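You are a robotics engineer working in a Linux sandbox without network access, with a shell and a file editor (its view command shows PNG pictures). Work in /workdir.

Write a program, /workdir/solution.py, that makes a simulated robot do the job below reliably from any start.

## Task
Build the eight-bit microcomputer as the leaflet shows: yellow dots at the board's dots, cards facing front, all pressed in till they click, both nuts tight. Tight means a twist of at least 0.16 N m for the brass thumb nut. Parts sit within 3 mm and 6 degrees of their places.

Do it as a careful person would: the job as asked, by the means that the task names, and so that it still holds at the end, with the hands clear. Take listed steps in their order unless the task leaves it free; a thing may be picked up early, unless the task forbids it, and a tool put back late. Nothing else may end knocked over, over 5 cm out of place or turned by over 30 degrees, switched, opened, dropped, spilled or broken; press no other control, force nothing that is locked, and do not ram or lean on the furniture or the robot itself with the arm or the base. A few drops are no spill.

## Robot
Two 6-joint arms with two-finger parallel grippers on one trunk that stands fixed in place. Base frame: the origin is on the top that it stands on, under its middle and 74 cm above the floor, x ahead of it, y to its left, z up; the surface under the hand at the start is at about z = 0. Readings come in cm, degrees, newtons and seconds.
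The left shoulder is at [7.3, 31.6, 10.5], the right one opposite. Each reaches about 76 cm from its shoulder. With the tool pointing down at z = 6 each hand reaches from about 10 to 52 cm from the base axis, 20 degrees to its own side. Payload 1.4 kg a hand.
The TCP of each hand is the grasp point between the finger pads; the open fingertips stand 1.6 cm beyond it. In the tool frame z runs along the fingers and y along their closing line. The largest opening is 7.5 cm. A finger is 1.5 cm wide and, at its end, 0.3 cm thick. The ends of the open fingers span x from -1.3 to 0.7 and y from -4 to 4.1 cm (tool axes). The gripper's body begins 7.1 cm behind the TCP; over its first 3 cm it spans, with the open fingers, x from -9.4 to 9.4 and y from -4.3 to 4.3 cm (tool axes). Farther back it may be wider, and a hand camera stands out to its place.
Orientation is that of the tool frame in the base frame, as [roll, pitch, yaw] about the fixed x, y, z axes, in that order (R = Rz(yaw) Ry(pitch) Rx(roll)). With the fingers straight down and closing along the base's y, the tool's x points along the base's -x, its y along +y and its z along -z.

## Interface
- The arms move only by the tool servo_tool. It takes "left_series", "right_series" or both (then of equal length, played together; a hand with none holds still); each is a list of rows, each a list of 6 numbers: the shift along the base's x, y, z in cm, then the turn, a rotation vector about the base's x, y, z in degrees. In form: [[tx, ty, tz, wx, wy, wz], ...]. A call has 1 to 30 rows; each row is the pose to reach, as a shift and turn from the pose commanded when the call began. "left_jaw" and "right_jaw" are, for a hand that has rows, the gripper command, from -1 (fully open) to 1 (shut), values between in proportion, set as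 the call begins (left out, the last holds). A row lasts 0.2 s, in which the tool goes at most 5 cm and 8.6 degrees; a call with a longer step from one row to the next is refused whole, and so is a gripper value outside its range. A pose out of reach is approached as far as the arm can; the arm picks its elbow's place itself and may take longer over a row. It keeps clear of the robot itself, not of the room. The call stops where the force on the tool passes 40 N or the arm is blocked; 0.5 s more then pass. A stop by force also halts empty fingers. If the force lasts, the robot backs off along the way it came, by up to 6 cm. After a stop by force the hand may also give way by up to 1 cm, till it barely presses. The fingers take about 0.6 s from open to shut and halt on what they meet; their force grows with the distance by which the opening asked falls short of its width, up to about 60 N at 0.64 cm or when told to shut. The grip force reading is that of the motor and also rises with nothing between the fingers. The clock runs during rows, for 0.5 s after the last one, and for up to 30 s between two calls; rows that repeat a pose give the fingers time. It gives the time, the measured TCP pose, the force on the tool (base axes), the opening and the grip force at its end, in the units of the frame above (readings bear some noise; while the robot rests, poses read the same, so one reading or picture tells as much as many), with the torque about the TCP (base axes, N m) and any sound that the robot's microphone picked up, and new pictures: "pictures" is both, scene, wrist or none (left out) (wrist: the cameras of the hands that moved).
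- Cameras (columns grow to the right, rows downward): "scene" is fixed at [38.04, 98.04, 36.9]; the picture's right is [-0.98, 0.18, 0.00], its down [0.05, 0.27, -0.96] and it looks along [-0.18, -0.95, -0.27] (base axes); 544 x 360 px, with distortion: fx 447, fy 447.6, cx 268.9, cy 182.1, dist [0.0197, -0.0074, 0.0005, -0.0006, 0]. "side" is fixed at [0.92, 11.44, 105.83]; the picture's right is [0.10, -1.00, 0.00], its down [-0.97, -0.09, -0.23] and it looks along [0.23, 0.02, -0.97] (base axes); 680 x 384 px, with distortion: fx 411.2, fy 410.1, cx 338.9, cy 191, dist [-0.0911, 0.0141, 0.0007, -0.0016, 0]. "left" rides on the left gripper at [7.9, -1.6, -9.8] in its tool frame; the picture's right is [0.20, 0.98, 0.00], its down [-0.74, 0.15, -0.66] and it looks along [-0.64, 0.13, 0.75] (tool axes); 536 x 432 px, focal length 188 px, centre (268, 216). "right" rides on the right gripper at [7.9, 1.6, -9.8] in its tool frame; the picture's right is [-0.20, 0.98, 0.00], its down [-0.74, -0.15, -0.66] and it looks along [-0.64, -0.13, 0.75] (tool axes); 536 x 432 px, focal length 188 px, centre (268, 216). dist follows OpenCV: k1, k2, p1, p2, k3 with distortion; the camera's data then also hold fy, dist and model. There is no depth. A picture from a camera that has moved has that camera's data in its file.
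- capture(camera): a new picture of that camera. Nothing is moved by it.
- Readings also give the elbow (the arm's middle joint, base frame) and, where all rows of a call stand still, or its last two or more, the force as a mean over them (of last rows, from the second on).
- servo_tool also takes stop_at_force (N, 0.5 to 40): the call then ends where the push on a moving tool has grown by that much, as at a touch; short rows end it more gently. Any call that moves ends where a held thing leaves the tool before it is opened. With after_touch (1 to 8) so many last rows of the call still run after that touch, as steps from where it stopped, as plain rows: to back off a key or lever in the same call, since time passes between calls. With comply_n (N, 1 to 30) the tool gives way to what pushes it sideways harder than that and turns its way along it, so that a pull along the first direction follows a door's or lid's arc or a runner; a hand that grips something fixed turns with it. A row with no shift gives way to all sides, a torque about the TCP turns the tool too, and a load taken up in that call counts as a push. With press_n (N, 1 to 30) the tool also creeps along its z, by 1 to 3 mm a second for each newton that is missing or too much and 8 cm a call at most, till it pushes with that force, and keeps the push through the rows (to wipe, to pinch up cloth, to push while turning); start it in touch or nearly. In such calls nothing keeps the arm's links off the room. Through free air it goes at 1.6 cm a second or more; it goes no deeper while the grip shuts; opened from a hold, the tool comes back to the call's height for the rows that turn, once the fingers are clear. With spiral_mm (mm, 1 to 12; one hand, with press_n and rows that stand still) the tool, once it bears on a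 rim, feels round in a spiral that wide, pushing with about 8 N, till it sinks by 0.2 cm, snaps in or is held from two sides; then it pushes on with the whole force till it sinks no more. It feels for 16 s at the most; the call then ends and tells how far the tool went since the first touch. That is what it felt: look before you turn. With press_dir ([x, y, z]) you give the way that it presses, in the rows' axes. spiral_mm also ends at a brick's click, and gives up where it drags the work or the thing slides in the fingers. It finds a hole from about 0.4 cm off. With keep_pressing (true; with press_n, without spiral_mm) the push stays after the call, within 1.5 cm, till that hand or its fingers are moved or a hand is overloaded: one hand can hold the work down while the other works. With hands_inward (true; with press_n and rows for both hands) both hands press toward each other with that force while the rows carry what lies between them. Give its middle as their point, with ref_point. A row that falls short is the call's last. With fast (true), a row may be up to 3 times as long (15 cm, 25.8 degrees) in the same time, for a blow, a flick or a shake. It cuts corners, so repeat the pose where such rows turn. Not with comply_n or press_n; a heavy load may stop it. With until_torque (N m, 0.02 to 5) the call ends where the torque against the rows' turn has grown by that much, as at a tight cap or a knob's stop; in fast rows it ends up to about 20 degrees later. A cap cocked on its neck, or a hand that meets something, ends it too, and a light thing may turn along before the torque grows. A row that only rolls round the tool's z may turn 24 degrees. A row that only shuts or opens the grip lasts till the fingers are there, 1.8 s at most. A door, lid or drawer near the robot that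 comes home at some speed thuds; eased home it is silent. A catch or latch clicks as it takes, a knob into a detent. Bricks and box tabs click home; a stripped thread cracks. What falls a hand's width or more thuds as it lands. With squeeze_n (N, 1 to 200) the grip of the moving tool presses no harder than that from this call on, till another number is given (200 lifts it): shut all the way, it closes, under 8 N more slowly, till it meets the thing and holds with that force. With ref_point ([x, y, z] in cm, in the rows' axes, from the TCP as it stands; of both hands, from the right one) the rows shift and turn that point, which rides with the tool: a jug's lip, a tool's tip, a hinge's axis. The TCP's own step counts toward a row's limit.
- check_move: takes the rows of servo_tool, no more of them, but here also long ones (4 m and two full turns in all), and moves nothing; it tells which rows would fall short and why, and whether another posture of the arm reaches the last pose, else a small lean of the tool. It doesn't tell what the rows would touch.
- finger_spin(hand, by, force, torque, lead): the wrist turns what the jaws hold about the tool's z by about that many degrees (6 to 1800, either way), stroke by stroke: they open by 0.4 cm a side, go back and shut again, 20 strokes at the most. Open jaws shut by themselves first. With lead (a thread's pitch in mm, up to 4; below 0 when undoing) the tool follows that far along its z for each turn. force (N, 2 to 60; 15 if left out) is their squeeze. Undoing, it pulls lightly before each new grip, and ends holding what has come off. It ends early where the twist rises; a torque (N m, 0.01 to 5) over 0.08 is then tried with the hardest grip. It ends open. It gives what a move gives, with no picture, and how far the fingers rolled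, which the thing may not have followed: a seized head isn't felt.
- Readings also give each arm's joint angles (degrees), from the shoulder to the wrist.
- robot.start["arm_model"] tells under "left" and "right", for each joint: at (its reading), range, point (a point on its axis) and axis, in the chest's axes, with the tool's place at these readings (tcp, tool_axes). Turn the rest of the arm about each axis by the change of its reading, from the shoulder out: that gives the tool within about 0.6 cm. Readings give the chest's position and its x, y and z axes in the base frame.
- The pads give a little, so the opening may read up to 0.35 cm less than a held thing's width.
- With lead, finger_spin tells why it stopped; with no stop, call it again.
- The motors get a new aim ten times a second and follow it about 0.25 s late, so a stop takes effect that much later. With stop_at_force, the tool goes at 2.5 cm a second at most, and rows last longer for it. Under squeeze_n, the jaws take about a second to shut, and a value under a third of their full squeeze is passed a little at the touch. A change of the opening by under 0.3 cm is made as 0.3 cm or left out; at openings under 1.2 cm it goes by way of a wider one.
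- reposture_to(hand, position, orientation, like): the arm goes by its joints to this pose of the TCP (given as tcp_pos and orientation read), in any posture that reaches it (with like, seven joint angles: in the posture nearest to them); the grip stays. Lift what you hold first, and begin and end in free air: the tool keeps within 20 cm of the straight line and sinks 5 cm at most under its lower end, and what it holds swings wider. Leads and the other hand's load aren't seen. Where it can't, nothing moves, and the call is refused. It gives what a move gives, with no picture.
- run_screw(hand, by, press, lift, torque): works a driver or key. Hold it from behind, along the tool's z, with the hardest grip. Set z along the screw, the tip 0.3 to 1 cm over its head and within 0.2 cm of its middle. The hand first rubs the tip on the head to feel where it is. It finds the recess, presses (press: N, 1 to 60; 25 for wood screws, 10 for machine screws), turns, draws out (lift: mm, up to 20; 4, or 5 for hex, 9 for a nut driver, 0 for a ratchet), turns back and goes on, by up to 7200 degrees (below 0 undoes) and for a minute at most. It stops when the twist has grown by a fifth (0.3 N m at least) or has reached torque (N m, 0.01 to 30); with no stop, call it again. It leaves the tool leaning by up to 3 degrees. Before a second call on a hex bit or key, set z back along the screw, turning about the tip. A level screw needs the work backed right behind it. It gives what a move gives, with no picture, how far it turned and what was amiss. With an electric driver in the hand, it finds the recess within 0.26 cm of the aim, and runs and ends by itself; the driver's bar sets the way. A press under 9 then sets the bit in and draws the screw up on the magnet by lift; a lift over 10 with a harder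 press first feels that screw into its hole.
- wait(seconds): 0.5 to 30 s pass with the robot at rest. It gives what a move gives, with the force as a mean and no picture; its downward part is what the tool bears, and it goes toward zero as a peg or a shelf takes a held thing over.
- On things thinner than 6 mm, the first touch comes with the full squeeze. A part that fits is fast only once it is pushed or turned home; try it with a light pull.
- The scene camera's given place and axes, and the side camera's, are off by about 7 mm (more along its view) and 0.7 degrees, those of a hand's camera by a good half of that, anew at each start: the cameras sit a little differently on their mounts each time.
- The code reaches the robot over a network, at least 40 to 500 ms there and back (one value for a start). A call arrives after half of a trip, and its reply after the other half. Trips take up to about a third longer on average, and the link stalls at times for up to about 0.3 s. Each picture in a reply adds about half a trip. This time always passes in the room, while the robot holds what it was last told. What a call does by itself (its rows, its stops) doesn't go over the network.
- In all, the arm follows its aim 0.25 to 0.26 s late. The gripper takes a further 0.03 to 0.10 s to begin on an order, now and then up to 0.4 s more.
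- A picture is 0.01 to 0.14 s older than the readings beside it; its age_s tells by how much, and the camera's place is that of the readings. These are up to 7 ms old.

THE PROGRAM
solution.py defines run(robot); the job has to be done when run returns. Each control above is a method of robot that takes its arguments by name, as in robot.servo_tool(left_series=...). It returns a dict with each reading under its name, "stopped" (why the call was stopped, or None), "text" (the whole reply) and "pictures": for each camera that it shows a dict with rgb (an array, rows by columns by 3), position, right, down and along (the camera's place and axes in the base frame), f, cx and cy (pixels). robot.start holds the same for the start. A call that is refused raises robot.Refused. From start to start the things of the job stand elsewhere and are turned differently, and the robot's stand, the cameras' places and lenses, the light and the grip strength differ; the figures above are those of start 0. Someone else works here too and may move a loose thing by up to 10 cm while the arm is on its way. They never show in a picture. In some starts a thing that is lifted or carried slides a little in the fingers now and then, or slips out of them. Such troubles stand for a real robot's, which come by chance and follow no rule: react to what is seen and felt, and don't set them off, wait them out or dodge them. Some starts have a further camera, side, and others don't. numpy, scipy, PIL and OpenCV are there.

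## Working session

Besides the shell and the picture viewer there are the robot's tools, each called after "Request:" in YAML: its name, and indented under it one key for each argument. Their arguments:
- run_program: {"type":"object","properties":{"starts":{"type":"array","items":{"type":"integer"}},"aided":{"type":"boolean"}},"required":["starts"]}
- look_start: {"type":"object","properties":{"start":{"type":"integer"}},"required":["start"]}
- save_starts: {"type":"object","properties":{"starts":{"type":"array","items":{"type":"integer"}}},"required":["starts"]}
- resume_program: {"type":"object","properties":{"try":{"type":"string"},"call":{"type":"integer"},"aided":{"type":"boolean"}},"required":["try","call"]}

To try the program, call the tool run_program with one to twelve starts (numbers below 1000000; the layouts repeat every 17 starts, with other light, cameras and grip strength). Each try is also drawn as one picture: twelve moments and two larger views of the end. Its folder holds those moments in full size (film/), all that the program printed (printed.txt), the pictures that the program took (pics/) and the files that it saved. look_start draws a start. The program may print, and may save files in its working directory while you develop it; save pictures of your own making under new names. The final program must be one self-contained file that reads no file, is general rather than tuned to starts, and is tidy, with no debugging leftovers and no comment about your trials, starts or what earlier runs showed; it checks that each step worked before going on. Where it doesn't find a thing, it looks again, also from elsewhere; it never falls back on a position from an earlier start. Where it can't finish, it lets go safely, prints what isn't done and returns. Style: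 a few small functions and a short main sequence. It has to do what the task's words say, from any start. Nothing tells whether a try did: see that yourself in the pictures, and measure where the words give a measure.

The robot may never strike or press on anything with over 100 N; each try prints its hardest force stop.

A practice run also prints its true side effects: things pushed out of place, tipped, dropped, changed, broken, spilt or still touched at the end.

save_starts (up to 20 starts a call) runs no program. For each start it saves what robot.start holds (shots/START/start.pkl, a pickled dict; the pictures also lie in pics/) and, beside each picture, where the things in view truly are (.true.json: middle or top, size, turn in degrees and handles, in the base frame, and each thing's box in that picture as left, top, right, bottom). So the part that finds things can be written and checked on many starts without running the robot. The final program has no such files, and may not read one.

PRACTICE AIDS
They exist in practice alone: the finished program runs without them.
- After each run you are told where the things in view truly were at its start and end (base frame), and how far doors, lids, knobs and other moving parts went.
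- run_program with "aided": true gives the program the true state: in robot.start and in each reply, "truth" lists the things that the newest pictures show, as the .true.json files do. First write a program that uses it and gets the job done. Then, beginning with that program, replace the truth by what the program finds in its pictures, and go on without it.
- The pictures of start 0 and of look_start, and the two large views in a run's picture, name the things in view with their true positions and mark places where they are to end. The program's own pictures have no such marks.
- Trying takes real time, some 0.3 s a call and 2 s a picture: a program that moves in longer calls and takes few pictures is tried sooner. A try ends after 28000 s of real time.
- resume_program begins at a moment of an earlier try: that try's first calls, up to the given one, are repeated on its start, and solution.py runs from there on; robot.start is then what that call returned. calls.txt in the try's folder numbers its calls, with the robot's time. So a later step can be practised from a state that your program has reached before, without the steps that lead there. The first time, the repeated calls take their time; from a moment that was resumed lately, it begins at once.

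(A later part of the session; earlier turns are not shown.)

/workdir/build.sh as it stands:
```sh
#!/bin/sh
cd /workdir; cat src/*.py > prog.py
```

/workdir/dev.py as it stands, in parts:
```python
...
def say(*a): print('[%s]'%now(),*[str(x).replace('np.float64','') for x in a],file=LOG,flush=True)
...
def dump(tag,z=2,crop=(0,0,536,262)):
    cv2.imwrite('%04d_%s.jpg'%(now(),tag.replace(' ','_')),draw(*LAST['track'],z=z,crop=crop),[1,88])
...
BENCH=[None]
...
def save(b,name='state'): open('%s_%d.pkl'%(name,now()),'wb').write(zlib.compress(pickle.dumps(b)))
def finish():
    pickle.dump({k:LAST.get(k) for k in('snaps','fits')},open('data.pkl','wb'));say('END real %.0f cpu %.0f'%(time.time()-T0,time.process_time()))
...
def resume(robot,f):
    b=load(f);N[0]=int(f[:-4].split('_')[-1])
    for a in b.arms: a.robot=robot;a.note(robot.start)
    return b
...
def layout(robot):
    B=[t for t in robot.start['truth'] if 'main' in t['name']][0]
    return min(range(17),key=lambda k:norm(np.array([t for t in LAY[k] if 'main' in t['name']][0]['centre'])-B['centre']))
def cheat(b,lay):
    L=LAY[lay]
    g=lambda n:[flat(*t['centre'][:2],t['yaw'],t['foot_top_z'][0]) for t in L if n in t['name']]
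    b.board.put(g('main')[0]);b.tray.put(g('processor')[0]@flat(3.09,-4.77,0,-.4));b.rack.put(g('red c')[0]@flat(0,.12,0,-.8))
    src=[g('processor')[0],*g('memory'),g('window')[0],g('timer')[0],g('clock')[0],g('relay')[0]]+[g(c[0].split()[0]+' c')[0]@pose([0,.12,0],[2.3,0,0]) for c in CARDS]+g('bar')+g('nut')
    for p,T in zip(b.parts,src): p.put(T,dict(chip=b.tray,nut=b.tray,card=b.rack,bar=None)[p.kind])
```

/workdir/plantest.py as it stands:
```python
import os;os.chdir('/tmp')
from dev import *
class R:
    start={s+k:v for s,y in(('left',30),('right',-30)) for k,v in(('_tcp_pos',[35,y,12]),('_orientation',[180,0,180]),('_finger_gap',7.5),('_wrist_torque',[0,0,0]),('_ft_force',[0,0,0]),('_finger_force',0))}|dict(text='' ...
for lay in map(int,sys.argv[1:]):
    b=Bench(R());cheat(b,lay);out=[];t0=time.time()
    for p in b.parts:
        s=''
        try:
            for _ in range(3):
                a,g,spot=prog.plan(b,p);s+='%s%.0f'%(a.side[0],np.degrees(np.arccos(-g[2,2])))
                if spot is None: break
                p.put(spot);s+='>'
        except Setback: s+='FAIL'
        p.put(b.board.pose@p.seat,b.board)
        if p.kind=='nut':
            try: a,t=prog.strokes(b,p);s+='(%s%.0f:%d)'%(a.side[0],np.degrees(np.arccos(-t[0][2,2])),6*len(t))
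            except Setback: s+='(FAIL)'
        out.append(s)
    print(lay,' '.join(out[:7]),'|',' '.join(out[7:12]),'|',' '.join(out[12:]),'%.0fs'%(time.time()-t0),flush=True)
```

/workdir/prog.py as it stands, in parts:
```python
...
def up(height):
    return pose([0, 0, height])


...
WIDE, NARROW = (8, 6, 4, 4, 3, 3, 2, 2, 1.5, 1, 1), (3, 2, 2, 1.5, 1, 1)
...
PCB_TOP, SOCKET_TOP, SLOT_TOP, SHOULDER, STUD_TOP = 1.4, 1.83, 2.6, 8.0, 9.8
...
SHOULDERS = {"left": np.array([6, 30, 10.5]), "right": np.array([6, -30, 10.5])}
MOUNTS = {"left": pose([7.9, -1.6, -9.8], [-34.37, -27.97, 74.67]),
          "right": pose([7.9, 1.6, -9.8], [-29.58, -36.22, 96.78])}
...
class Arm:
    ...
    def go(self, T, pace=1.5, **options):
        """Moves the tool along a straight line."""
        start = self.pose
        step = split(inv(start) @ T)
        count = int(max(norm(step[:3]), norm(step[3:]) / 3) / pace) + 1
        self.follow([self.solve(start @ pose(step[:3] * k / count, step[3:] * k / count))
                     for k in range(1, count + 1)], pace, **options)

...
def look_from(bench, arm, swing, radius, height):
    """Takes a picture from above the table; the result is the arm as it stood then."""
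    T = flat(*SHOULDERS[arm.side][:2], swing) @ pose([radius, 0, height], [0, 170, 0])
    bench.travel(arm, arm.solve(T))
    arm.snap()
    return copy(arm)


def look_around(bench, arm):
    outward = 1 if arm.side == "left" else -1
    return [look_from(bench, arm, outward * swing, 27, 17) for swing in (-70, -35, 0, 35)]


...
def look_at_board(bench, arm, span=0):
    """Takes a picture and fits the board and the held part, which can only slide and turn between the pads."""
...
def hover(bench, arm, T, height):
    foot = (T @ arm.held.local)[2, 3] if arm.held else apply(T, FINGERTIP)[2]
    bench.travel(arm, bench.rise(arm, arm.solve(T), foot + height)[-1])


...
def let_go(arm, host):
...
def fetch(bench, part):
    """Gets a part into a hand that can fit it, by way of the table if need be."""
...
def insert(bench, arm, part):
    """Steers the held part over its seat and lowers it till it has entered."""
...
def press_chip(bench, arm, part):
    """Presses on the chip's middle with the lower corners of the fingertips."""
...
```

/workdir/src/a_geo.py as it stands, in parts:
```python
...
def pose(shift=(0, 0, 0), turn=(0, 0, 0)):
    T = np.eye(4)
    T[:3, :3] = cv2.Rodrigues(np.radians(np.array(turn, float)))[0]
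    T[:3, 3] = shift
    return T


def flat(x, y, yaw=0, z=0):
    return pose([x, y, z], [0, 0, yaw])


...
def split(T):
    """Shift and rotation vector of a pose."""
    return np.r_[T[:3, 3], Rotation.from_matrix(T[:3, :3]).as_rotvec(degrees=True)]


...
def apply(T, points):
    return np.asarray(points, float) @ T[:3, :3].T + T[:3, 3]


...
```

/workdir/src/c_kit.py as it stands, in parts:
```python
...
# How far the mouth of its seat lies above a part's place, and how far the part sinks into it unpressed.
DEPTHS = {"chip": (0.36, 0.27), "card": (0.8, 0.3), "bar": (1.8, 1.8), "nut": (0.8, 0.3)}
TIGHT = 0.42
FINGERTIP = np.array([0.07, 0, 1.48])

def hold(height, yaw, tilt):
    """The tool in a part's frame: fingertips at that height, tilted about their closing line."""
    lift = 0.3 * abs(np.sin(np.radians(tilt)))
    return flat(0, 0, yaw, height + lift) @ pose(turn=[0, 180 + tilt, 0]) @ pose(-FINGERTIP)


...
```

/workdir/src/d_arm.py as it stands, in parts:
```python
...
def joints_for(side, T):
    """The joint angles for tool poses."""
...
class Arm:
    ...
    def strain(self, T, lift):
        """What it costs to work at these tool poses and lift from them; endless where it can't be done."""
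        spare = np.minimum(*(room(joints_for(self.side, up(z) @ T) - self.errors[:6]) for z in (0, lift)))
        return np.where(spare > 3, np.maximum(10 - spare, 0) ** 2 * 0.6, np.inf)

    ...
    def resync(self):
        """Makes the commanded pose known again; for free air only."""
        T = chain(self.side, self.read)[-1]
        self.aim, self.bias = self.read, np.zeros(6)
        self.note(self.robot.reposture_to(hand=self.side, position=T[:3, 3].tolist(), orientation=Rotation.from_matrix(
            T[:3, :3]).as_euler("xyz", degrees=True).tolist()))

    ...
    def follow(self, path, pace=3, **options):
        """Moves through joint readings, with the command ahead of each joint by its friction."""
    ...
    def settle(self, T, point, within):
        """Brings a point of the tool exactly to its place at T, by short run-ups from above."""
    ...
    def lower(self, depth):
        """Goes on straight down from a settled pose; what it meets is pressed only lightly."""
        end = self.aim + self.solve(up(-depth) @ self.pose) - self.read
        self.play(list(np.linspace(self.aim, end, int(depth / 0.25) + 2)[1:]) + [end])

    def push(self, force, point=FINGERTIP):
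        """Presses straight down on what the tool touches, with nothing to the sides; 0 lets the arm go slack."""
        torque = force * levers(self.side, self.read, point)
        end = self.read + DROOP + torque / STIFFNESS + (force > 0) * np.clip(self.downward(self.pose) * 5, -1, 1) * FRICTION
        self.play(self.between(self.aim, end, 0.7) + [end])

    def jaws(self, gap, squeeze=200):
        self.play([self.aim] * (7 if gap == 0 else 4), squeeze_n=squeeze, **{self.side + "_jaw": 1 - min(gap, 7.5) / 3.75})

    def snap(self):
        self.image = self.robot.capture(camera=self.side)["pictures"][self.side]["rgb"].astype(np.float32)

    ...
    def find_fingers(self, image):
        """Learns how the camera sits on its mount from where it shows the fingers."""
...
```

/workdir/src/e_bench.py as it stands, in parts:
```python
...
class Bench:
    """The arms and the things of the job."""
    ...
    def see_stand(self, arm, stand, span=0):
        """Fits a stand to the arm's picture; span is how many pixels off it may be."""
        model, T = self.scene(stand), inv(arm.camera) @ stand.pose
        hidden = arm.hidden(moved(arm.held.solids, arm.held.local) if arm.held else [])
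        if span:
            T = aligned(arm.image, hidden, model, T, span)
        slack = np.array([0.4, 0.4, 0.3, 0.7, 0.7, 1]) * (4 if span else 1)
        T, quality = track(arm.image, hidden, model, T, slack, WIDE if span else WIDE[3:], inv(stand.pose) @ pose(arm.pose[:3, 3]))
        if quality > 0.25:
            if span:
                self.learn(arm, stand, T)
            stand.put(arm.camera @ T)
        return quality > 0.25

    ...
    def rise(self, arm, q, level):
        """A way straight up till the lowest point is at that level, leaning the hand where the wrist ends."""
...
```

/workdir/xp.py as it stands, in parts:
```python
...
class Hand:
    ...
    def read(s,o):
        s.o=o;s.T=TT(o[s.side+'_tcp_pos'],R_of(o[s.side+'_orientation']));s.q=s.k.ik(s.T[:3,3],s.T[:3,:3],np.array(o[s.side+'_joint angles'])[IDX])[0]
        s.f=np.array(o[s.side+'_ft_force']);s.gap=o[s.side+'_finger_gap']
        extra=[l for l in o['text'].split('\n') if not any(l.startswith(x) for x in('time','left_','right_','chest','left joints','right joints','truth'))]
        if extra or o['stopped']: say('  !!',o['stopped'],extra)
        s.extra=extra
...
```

View /workdir/v/m.png

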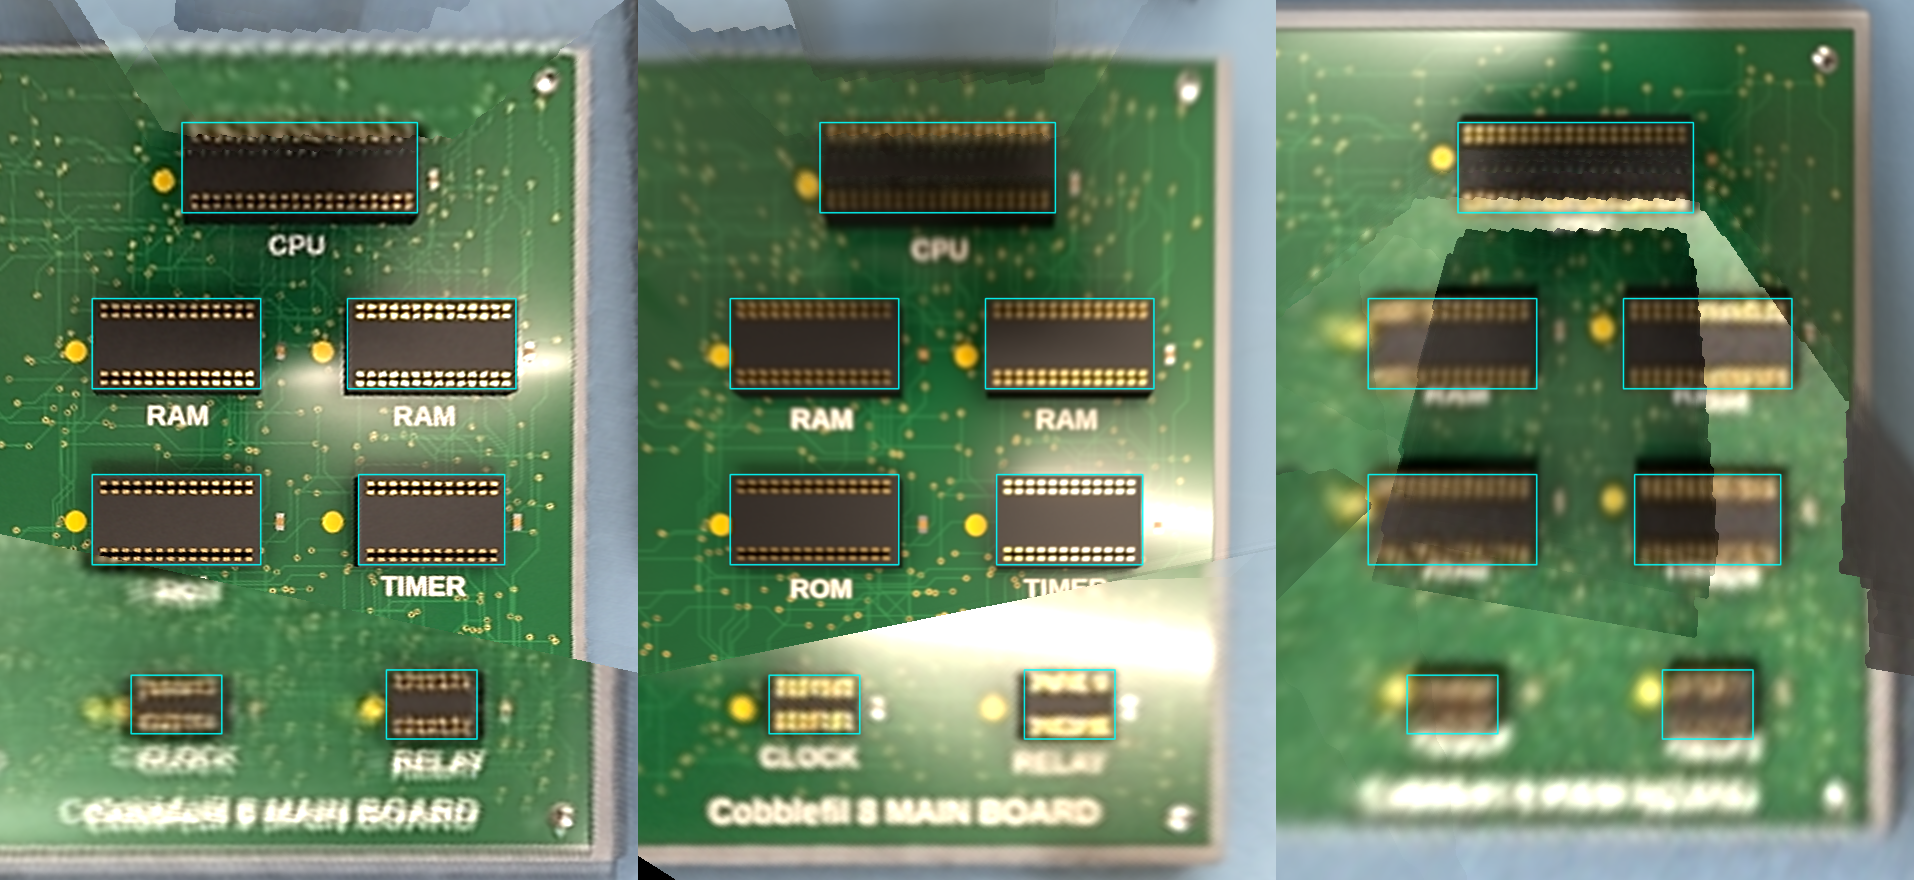

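```bash
cd /workdir; python - <<'EOF'
def sub(f,a,b):
    s=open(f).read();assert a in s,(f,a);open(f,'w').write(s.replace(a,b,1))
sub('src/e_bench.py',"slack, WIDE if span else WIDE[3:], inv","slack, WIDE, inv")
EOF
./build.sh; cat > solution.py <<'EOF'
import sys; sys.path.insert(0,'/workdir')
from dev import *
def run(robot):
  try:
    b=resume(robot,'021_start4/state_24.pkl');BENCH[0]=b
    for a in b.arms[::-1]:
        a.jaws(1.0);corner=[.71,0,1.48]
        T0=b.board.pose@flat(6,-4,0,PCB_TOP);G=min((T0@hold(0,y,t) for y in range(0,360,30) for t in(-6,6)),key=lambda T:a.strain(T,2)+.02*abs(joints_for(a.side,T)[5]))
        corner=min(([x,0,1.48] for x in(-.56,.71)),key=lambda p:apply(G,p)[2]);G=pose(T0[:3,3]-apply(G,corner))@G
        hover(b,a,G,3);look_at_board(b,a,24);a.settle(up(.7)@G,corner,.2);look_at_board(b,a);a.lower(1.3)
        for F in(2,6):
            a.push(F,corner);look_at_board(b,a);say('TOUCH',a.side,F,corner,apply(inv(b.board.pose)@a.pose,corner)-[6,-4,PCB_TOP])
        a.push(0);a.go(up(3)@a.pose)
    p=b.parts[0];fetch(b,p);a=p.host;save(b)
    tool=lambda h:b.board.pose@up(h)@p.seat@inv(p.local)
    hover(b,a,tool(.36),2.5);look_at_board(b,a,24);a.go(tool(1.3));look_at_board(b,a)
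    for i in range(2): a.settle(tool(.66),p.local[:3,3],.05);look_at_board(b,a)
    a.lower(.9);look_at_board(b,a);save(b)
    for F in(2,5):
        a.push(F,p.local[:3,3]);look_at_board(b,a);say('tips',[apply(inv(b.board.pose)@a.pose,[x,0,1.48])[2] for x in(-.56,.71)])
    let_go(a,b.board);a.snap();say([t for t in a.truth if 'proc' in t['name']]);b.see_stand(a,b.board);p.local=p.seat
    press_chip(b,a,p);a.snap();say([t for t in a.truth if 'proc' in t['name']])
  except Exception: say(traceback.format_exc());print('crash')
  finally: finish()
EOF
```

```text
(no output)
```

Request:
resume_program:
  try: "021_start4"
  call: 24
  aided: true

```text
start 4: the program ran to its end; ended at 223 s after 79 calls; force stops 0; side effects: none; picture: runs/022_start4/film.png
truly, at the start (base frame, cm): green main board middle [29.9, 17.7, 4.9], turned -83.0 degrees; hold-down bar middle [46.4, 16.1, 0.5], turned -11.0 degrees; white processor chip middle [36.3, -8.7, 0.8], turned -88.0 degrees; black memory chip middle [26.9, -15.8, 0.8], turned -88.0 degrees; black memory chip middle [31.5, -8.5, 0.8], turned -88.0 degrees; grey window chip middle [21.9, -8.8, 0.8], turned -88.0 degrees; purple timer chip middle [31.7, -15.7, 0.8], turned -88.0 degrees; silver clock module middle [36.5, -16.1, 0.9], turned -88.0 degrees; blue relay middle [22.1, -16.0, 1.3], turned -88.0 degrees; red circuit card middle [41.2, 44.2, 3.9], turned -82.0 degrees; yellow circuit card middle [32.9, 42.9, 3.9], turned -82.0 degrees; blue circuit card middle [49.5, 45.4, 3.9], turned -82.0 degrees; white circuit card middle [45.4, 44.8, 3.9], turned -82.0 degrees; black circuit card middle [37.1, 43.5, 3.9], turned -82.0 degrees; brass thumb nut middle [41.3, -15.1,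 1.1], turned -88.0 degrees; brass thumb nut middle [41.0, -7.9, 1.1], turned -88.0 degrees
truly, at the end (base frame, cm): green main board middle [29.9, 17.7, 4.9], turned -83.0 degrees; hold-down bar middle [46.4, 16.1, 0.5], turned -11.0 degrees; white processor chip middle [36.8, 12.8, 1.9], turned -82.0 degrees; black memory chip middle [26.9, -15.8, 0.8], turned -88.0 degrees; black memory chip middle [31.5, -8.5, 0.8], turned -88.0 degrees; grey window chip middle [21.9, -8.8, 0.8], turned -88.0 degrees; purple timer chip middle [31.7, -15.7, 0.8], turned -88.0 degrees; silver clock module middle [36.5, -16.1, 0.9], turned -88.0 degrees; blue relay middle [22.1, -16.0, 1.3], turned -88.0 degrees; red circuit card middle [41.2, 44.2, 3.9], turned -82.0 degrees; yellow circuit card middle [32.9, 42.9, 3.9], turned -82.0 degrees; blue circuit card middle [49.5, 45.4, 3.9], turned -82.0 degrees; white circuit card middle [45.4, 44.8, 3.9], turned -82.0 degrees; black circuit card middle [37.1, 43.5, 3.9], turned -82.0 degrees; brass thumb nut middle [41.3, -15.1, 1.1], turned -88.0 degrees; brass thumb nut middle [41.0, -7.9, 1.1], turned -88.0 degrees
```

```bash
cd /workdir; cat runs/022_start4/log.txt | cut -c1-260
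```

```text
[29]    see board (24,) q 0.29 [ 0.77 -0.75  0.07  0.16  0.52 -1.67]
[34]    settle 5 [0.02 0.27 0.21] [-0.39 -0.73 -0.12] bias [-0.01  0.66  0.04  0.39 -0.45  0.03]
[35]    see board (0,) q 0.52 [ 0.13 -0.11  0.24 -0.37 -0.66 -0.78]
[37]    push 2 [0.9 1.3 0.8] [ 0.07 -0.04  0.07]
[38]    see board (0,) q 0.53 [ 0.03  0.03 -0.04  0.03 -0.08 -0.01]
[38] TOUCH right 2 [0.71, 0, 1.48] [-1.04  1.13  0.57]
[39]    push 6 [2.1 1.9 3.4] [-0.02 -0.04 -0.08]
[40]    see board (0,) q 0.54 [ 0.05 -0.03 -0.09 -0.17 -0.06 -0.  ]
[40] TOUCH right 6 [0.71, 0, 1.48] [-1.05  1.13  0.57]
[48]    see board (24,) q 0.59 [ 0.16 -0.09 -0.05  0.04  0.19 -0.03]
[49]    settle 1 [ 0.14 -0.04 -0.1 ] [ 0.02 -0.06  0.08] bias [0. 0. 0. 0. 0. 0.]
[50]    see board (0,) q 0.60 [-0.04  0.05 -0.01 -0.05 -0.13  0.22]
[52]    push 2 [-1.   0.1  6.7] [ 0.   -0.01  0.01]
[53]    see board (0,) q 0.61 [ 0.09  0.03 -0.05  0.09 -0.11 -0.19]
[53] TOUCH left 2 [-0.56, 0, 1.48] [-0.06  0.21  0.23]
[54]    push 6 [-1.4  0.8 10.1] [ 0.01 -0.02 -0.02]
[55]    see board (0,) q 0.61 [ 0.02  0.01 -0.02  0.01 -0.   -0.  ]
[55] TOUCH left 6 [-0.56, 0, 1.48] [-0.06  0.21  0.23]
[57]  plan processor left tilt 15 [-51.14  52.28  52.43  68.    78.07 -54.94] None 0.1s
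[57]  pick
[61]    see tray (24,) q 0.41 [ 0.04 -0.28  0.5   0.07  0.1  -0.44]
[61]    see processor q 0.59 [ 0.11 -0.03 -0.    0.03 -0.   -0.23] 
[63]    see tray (0,) q 0.42 [ 0.03  0.13  0.08  0.26  0.01 -0.03]
[63]    see processor q 0.50 [-0.01 -0.03 -0.    0.03 -0.01  0.03] 
[67]    settle 4 [ 0.03  0.05 -0.1 ] [-0.18  0.1   0.06] bias [-0.12 -0.15  0.14  0.14 -0.03 -0.13]
[68]    see tray (0,) q 0.44 [-0.05  0.15 -0.02 -0.01  0.16  0.13]
[68]    see processor q 0.56 [-0.03 -0.01 -0.01  0.05 -0.03  0.24] 
[70]    grip 5.11 25.9
[73]    see board (24,) q 0.53 [-0.19  0.22  0.03 -0.22 -0.11  0.6 ]
[73]    see processor q 0.39 [ 0.   -0.01  0.    0.49 -0.    0.  ] rel [ 0.33 -0.11  3.    0.91 -0.24 -0.68] true [0.2  0.01 2.93] tilt 0
[75]    see board (0,) q 0.51 [-0.05 -0.05 -0.03 -0.11  0.21  0.04]
[75]    see processor q 0.47 [ 0.    0.   -0.   -0.04 -0.    0.  ] rel [ 0.06  0.18  1.24 -0.01 -0.38  0.1 ] true [-0.07  0.25  1.13] tilt 1
[77]    settle 2 [ 0.01 -0.02  0.01] [-0.11  0.02  0.  ] bias [-0.19 -0.29  0.09  0.08 -0.07 -0.07]
[78]    see board (0,) q 0.52 [ 0.    0.01  0.01  0.02 -0.04 -0.02]
[78]    see processor q 0.53 [ 0.   -0.01  0.    0.47 -0.    0.  ] rel [ 0.02 -0.01  0.66  0.42  0.14  0.04] true [-0.1   0.05  0.63] tilt 1
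[81]    settle 3 [-0.02  0.01 -0.09] [-0.21  0.07  0.1 ] bias [-0.24 -0.39  0.28  0.1  -0.2  -0.18]
[82]    see board (0,) q 0.50 [ 0.05  0.03 -0.02  0.18 -0.07 -0.05]
[82]    see processor q 0.46 [ 0.    0.01  0.01  0.7  -0.    0.  ] rel [-0.07 -0.03  0.57  0.45  0.3   0.  ] true [-0.19  0.06  0.53] tilt 2
[84]    see board (0,) q 0.53 [-0.01  0.01 -0.01  0.    0.01 -0.07]
[84]    see processor q 0.56 [ 0.    0.01  0.    0.11 -0.    0.  ] rel [ 0.02 -0.01  0.34  0.57 -0.09 -0.12] true [-0.1   0.05  0.23] tilt 2
[85]    push 2 [-3.   1.4  6.3] [-0.02 -0.03 -0.01]
[86]    see board (0,) q 0.53 [ 0.03 -0.02 -0.01  0.01  0.04  0.01]
[86]    see processor q 0.57 [ 0.   -0.    0.    0.08 -0.    0.  ] rel [ 0.02 -0.01  0.34  0.64 -0.13 -0.13] true [-0.1   0.05  0.23] tilt 2
[86] tips [(2.381638442849175), (2.0811239281845175)]
[87]    push 5 [-1.5  1.3 10.2] [-0.01 -0.   -0.02]
[88]    see board (0,) q 0.52 [-0.01 -0.   -0.01 -0.09  0.   -0.1 ]
[88]    see processor q 0.56 [-0.   -0.    0.    0.03 -0.    0.  ] rel [ 0.02 -0.01  0.34  0.65 -0.13 -0.12] true [-0.1   0.05  0.23] tilt 2
[88] tips [(2.380003312982221), (2.0797365923344797)]
[92] [{'name': 'white processor chip', 'centre': [36.8, 12.8, 2.0], 'size': [5.2, 1.6, 0.8], 'yaw': -82.0, 'tilt': 0, 'foot_top_z': [1.6, 2.4]}]
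[92]    see board () q 0.48 [ 0.04  0.05  0.06  0.13 -0.1   0.06]
[94]    see board (0,) q 0.49 [-0.03 -0.01  0.01 -0.03  0.13  0.03]
[95]    settle 1 [-0.03  0.02 -0.01] [-0.24 -0.01 -0.09] bias [-0.24 -0.39  0.28  0.1  -0.2  -0.18]
[96]    see board (0,) q 0.46 [-0.08 -0.08 -0.   -0.23 -0.07  0.16]
[98]    push 4 [ 0.  -0.3  7.3] [-0.01 -0.03 -0.02]
[99]    push 10 [-2.9  0.6 13.2] [-0.    0.03 -0.09]
[100]   !! None ['heard: snap']
[100]    push 16 [-2.   0.7 18.9] [-0.06 -0.03 -0.16]
[103] [{'name': 'white processor chip', 'centre': [36.8, 12.8, 1.9], 'size': [5.2, 1.6, 0.8], 'yaw': -82.0, 'tilt': 0, 'foot_top_z': [1.5, 2.3]}]
[103] END real 177 cpu 6
```

```bash
cd /workdir; for d in runs/021* runs/022*; do echo $d; stat -c '%y %n' $d/*.jpg | sort | sed -n '1p;$p'; stat -c '%y %n' $d/film.png $d/log.txt $d/solution.py; done; sed -n 24,70p runs/022_start4/calls.txt | awk '{printf "%s:%s ", $2, substr($4,1,1)}'
```

```text
runs/021_start1
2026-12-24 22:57:35.001478636 +0000 runs/021_start1/0024_fingersleft.jpg
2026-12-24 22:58:00.973557533 +0000 runs/021_start1/0043_board.jpg
1970-01-01 00:00:00.000000000 +0000 runs/021_start1/film.png
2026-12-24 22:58:00.976181345 +0000 runs/021_start1/log.txt
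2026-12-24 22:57:05.715546929 +0000 runs/021_start1/solution.py
runs/021_start14
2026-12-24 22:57:35.204097811 +0000 runs/021_start14/0024_fingersleft.jpg
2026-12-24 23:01:16.230170351 +0000 runs/021_start14/0174_processor.jpg
1970-01-01 00:00:00.000000000 +0000 runs/021_start14/film.png
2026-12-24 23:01:19.397108918 +0000 runs/021_start14/log.txt
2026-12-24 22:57:06.017407125 +0000 runs/021_start14/solution.py
runs/021_start4
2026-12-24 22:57:35.769589016 +0000 runs/021_start4/0024_fingersleft.jpg
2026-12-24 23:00:07.837105899 +0000 runs/021_start4/0121_processor.jpg
1970-01-01 00:00:00.000000000 +0000 runs/021_start4/film.png
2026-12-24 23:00:11.130104888 +0000 runs/021_start4/log.txt
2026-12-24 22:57:06.187075377 +0000 runs/021_start4/solution.py
runs/022_start4
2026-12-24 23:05:03.343643125 +0000 runs/022_start4/0029_board.jpg
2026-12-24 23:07:14.356093253 +0000 runs/022_start4/0096_board.jpg
1970-01-01 00:00:00.000000000 +0000 runs/022_start4/film.png
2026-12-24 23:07:25.172499469 +0000 runs/022_start4/log.txt
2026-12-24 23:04:27.035663076 +0000 runs/022_start4/solution.py
60.1:c 62.4:s 64.7:s 70.6:s 75.1:s 75.5:c 78.8:s 81.3:s 83.8:s 86.3:s 88.8:s 89.2:c 91.9:s 93.6:s 94.1:c 96.1:s 96.5:c 98.7:s 101.0:s 103.1:s 108.8:s 113.8:s 119.6:s 122.8:s 123.2:c 126.2:s 126.6:c 129.2:s 130.8:s 131.2:c 133.1:s 133.5:c 135.9:s 137.5:s 143.4:s 144.5:s 146.6:s 147.2:c 149.5:s 149.9:c 152.7:s 155.2:s 157.7:s 160.3:s 160.7:c 162.6:s 165.7:s 
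```

```bash
cd /workdir
sed -i 's/FINGERTIP = np.array(\[0.07, 0, 1.48\])/FINGERTIP = np.array([0.07, 0, 1.66])/; s/"chip": (0.36, 0.27)/"chip": (0.36, 0.22)/' src/c_kit.py; ./build.sh
cat > solution.py <<'EOF'
import sys; sys.path.insert(0,'/workdir')
from dev import *
def run(robot):
  try:
    b=Bench(robot);BENCH[0]=b
    for a in b.arms: a.resync();a.follow(b.rise(a,a.read,15.5))
    V={a:look_around(b,a) for a in b.arms[::-1]}
    for a in b.arms:
        q=a.find_fingers(np.mean([v.image for v in V[a]],0));say('mount',a.side,'%.2f'%q,split(a.mount@inv(MOUNTS[a.side])));dump('fingers'+a.side)
    cheat(b,layout(robot))
    for T in [b.rack.pose@flat(0,y) for y in(-5,5)]+[b.tray.pose@flat(0,y) for y in(-7,7)]:
        a=min(b.arms,key=lambda a:norm(T[:2,3]-SHOULDERS[a.side][:2]));d=T[:2,3]-SHOULDERS[a.side][:2]
        look_from(b,a,np.degrees(np.arctan2(d[1],d[0])),np.clip(norm(d),20,38),13)
  except Exception: say(traceback.format_exc());print('crash')
  finally: finish()
EOF
```

```text
(no output)
```

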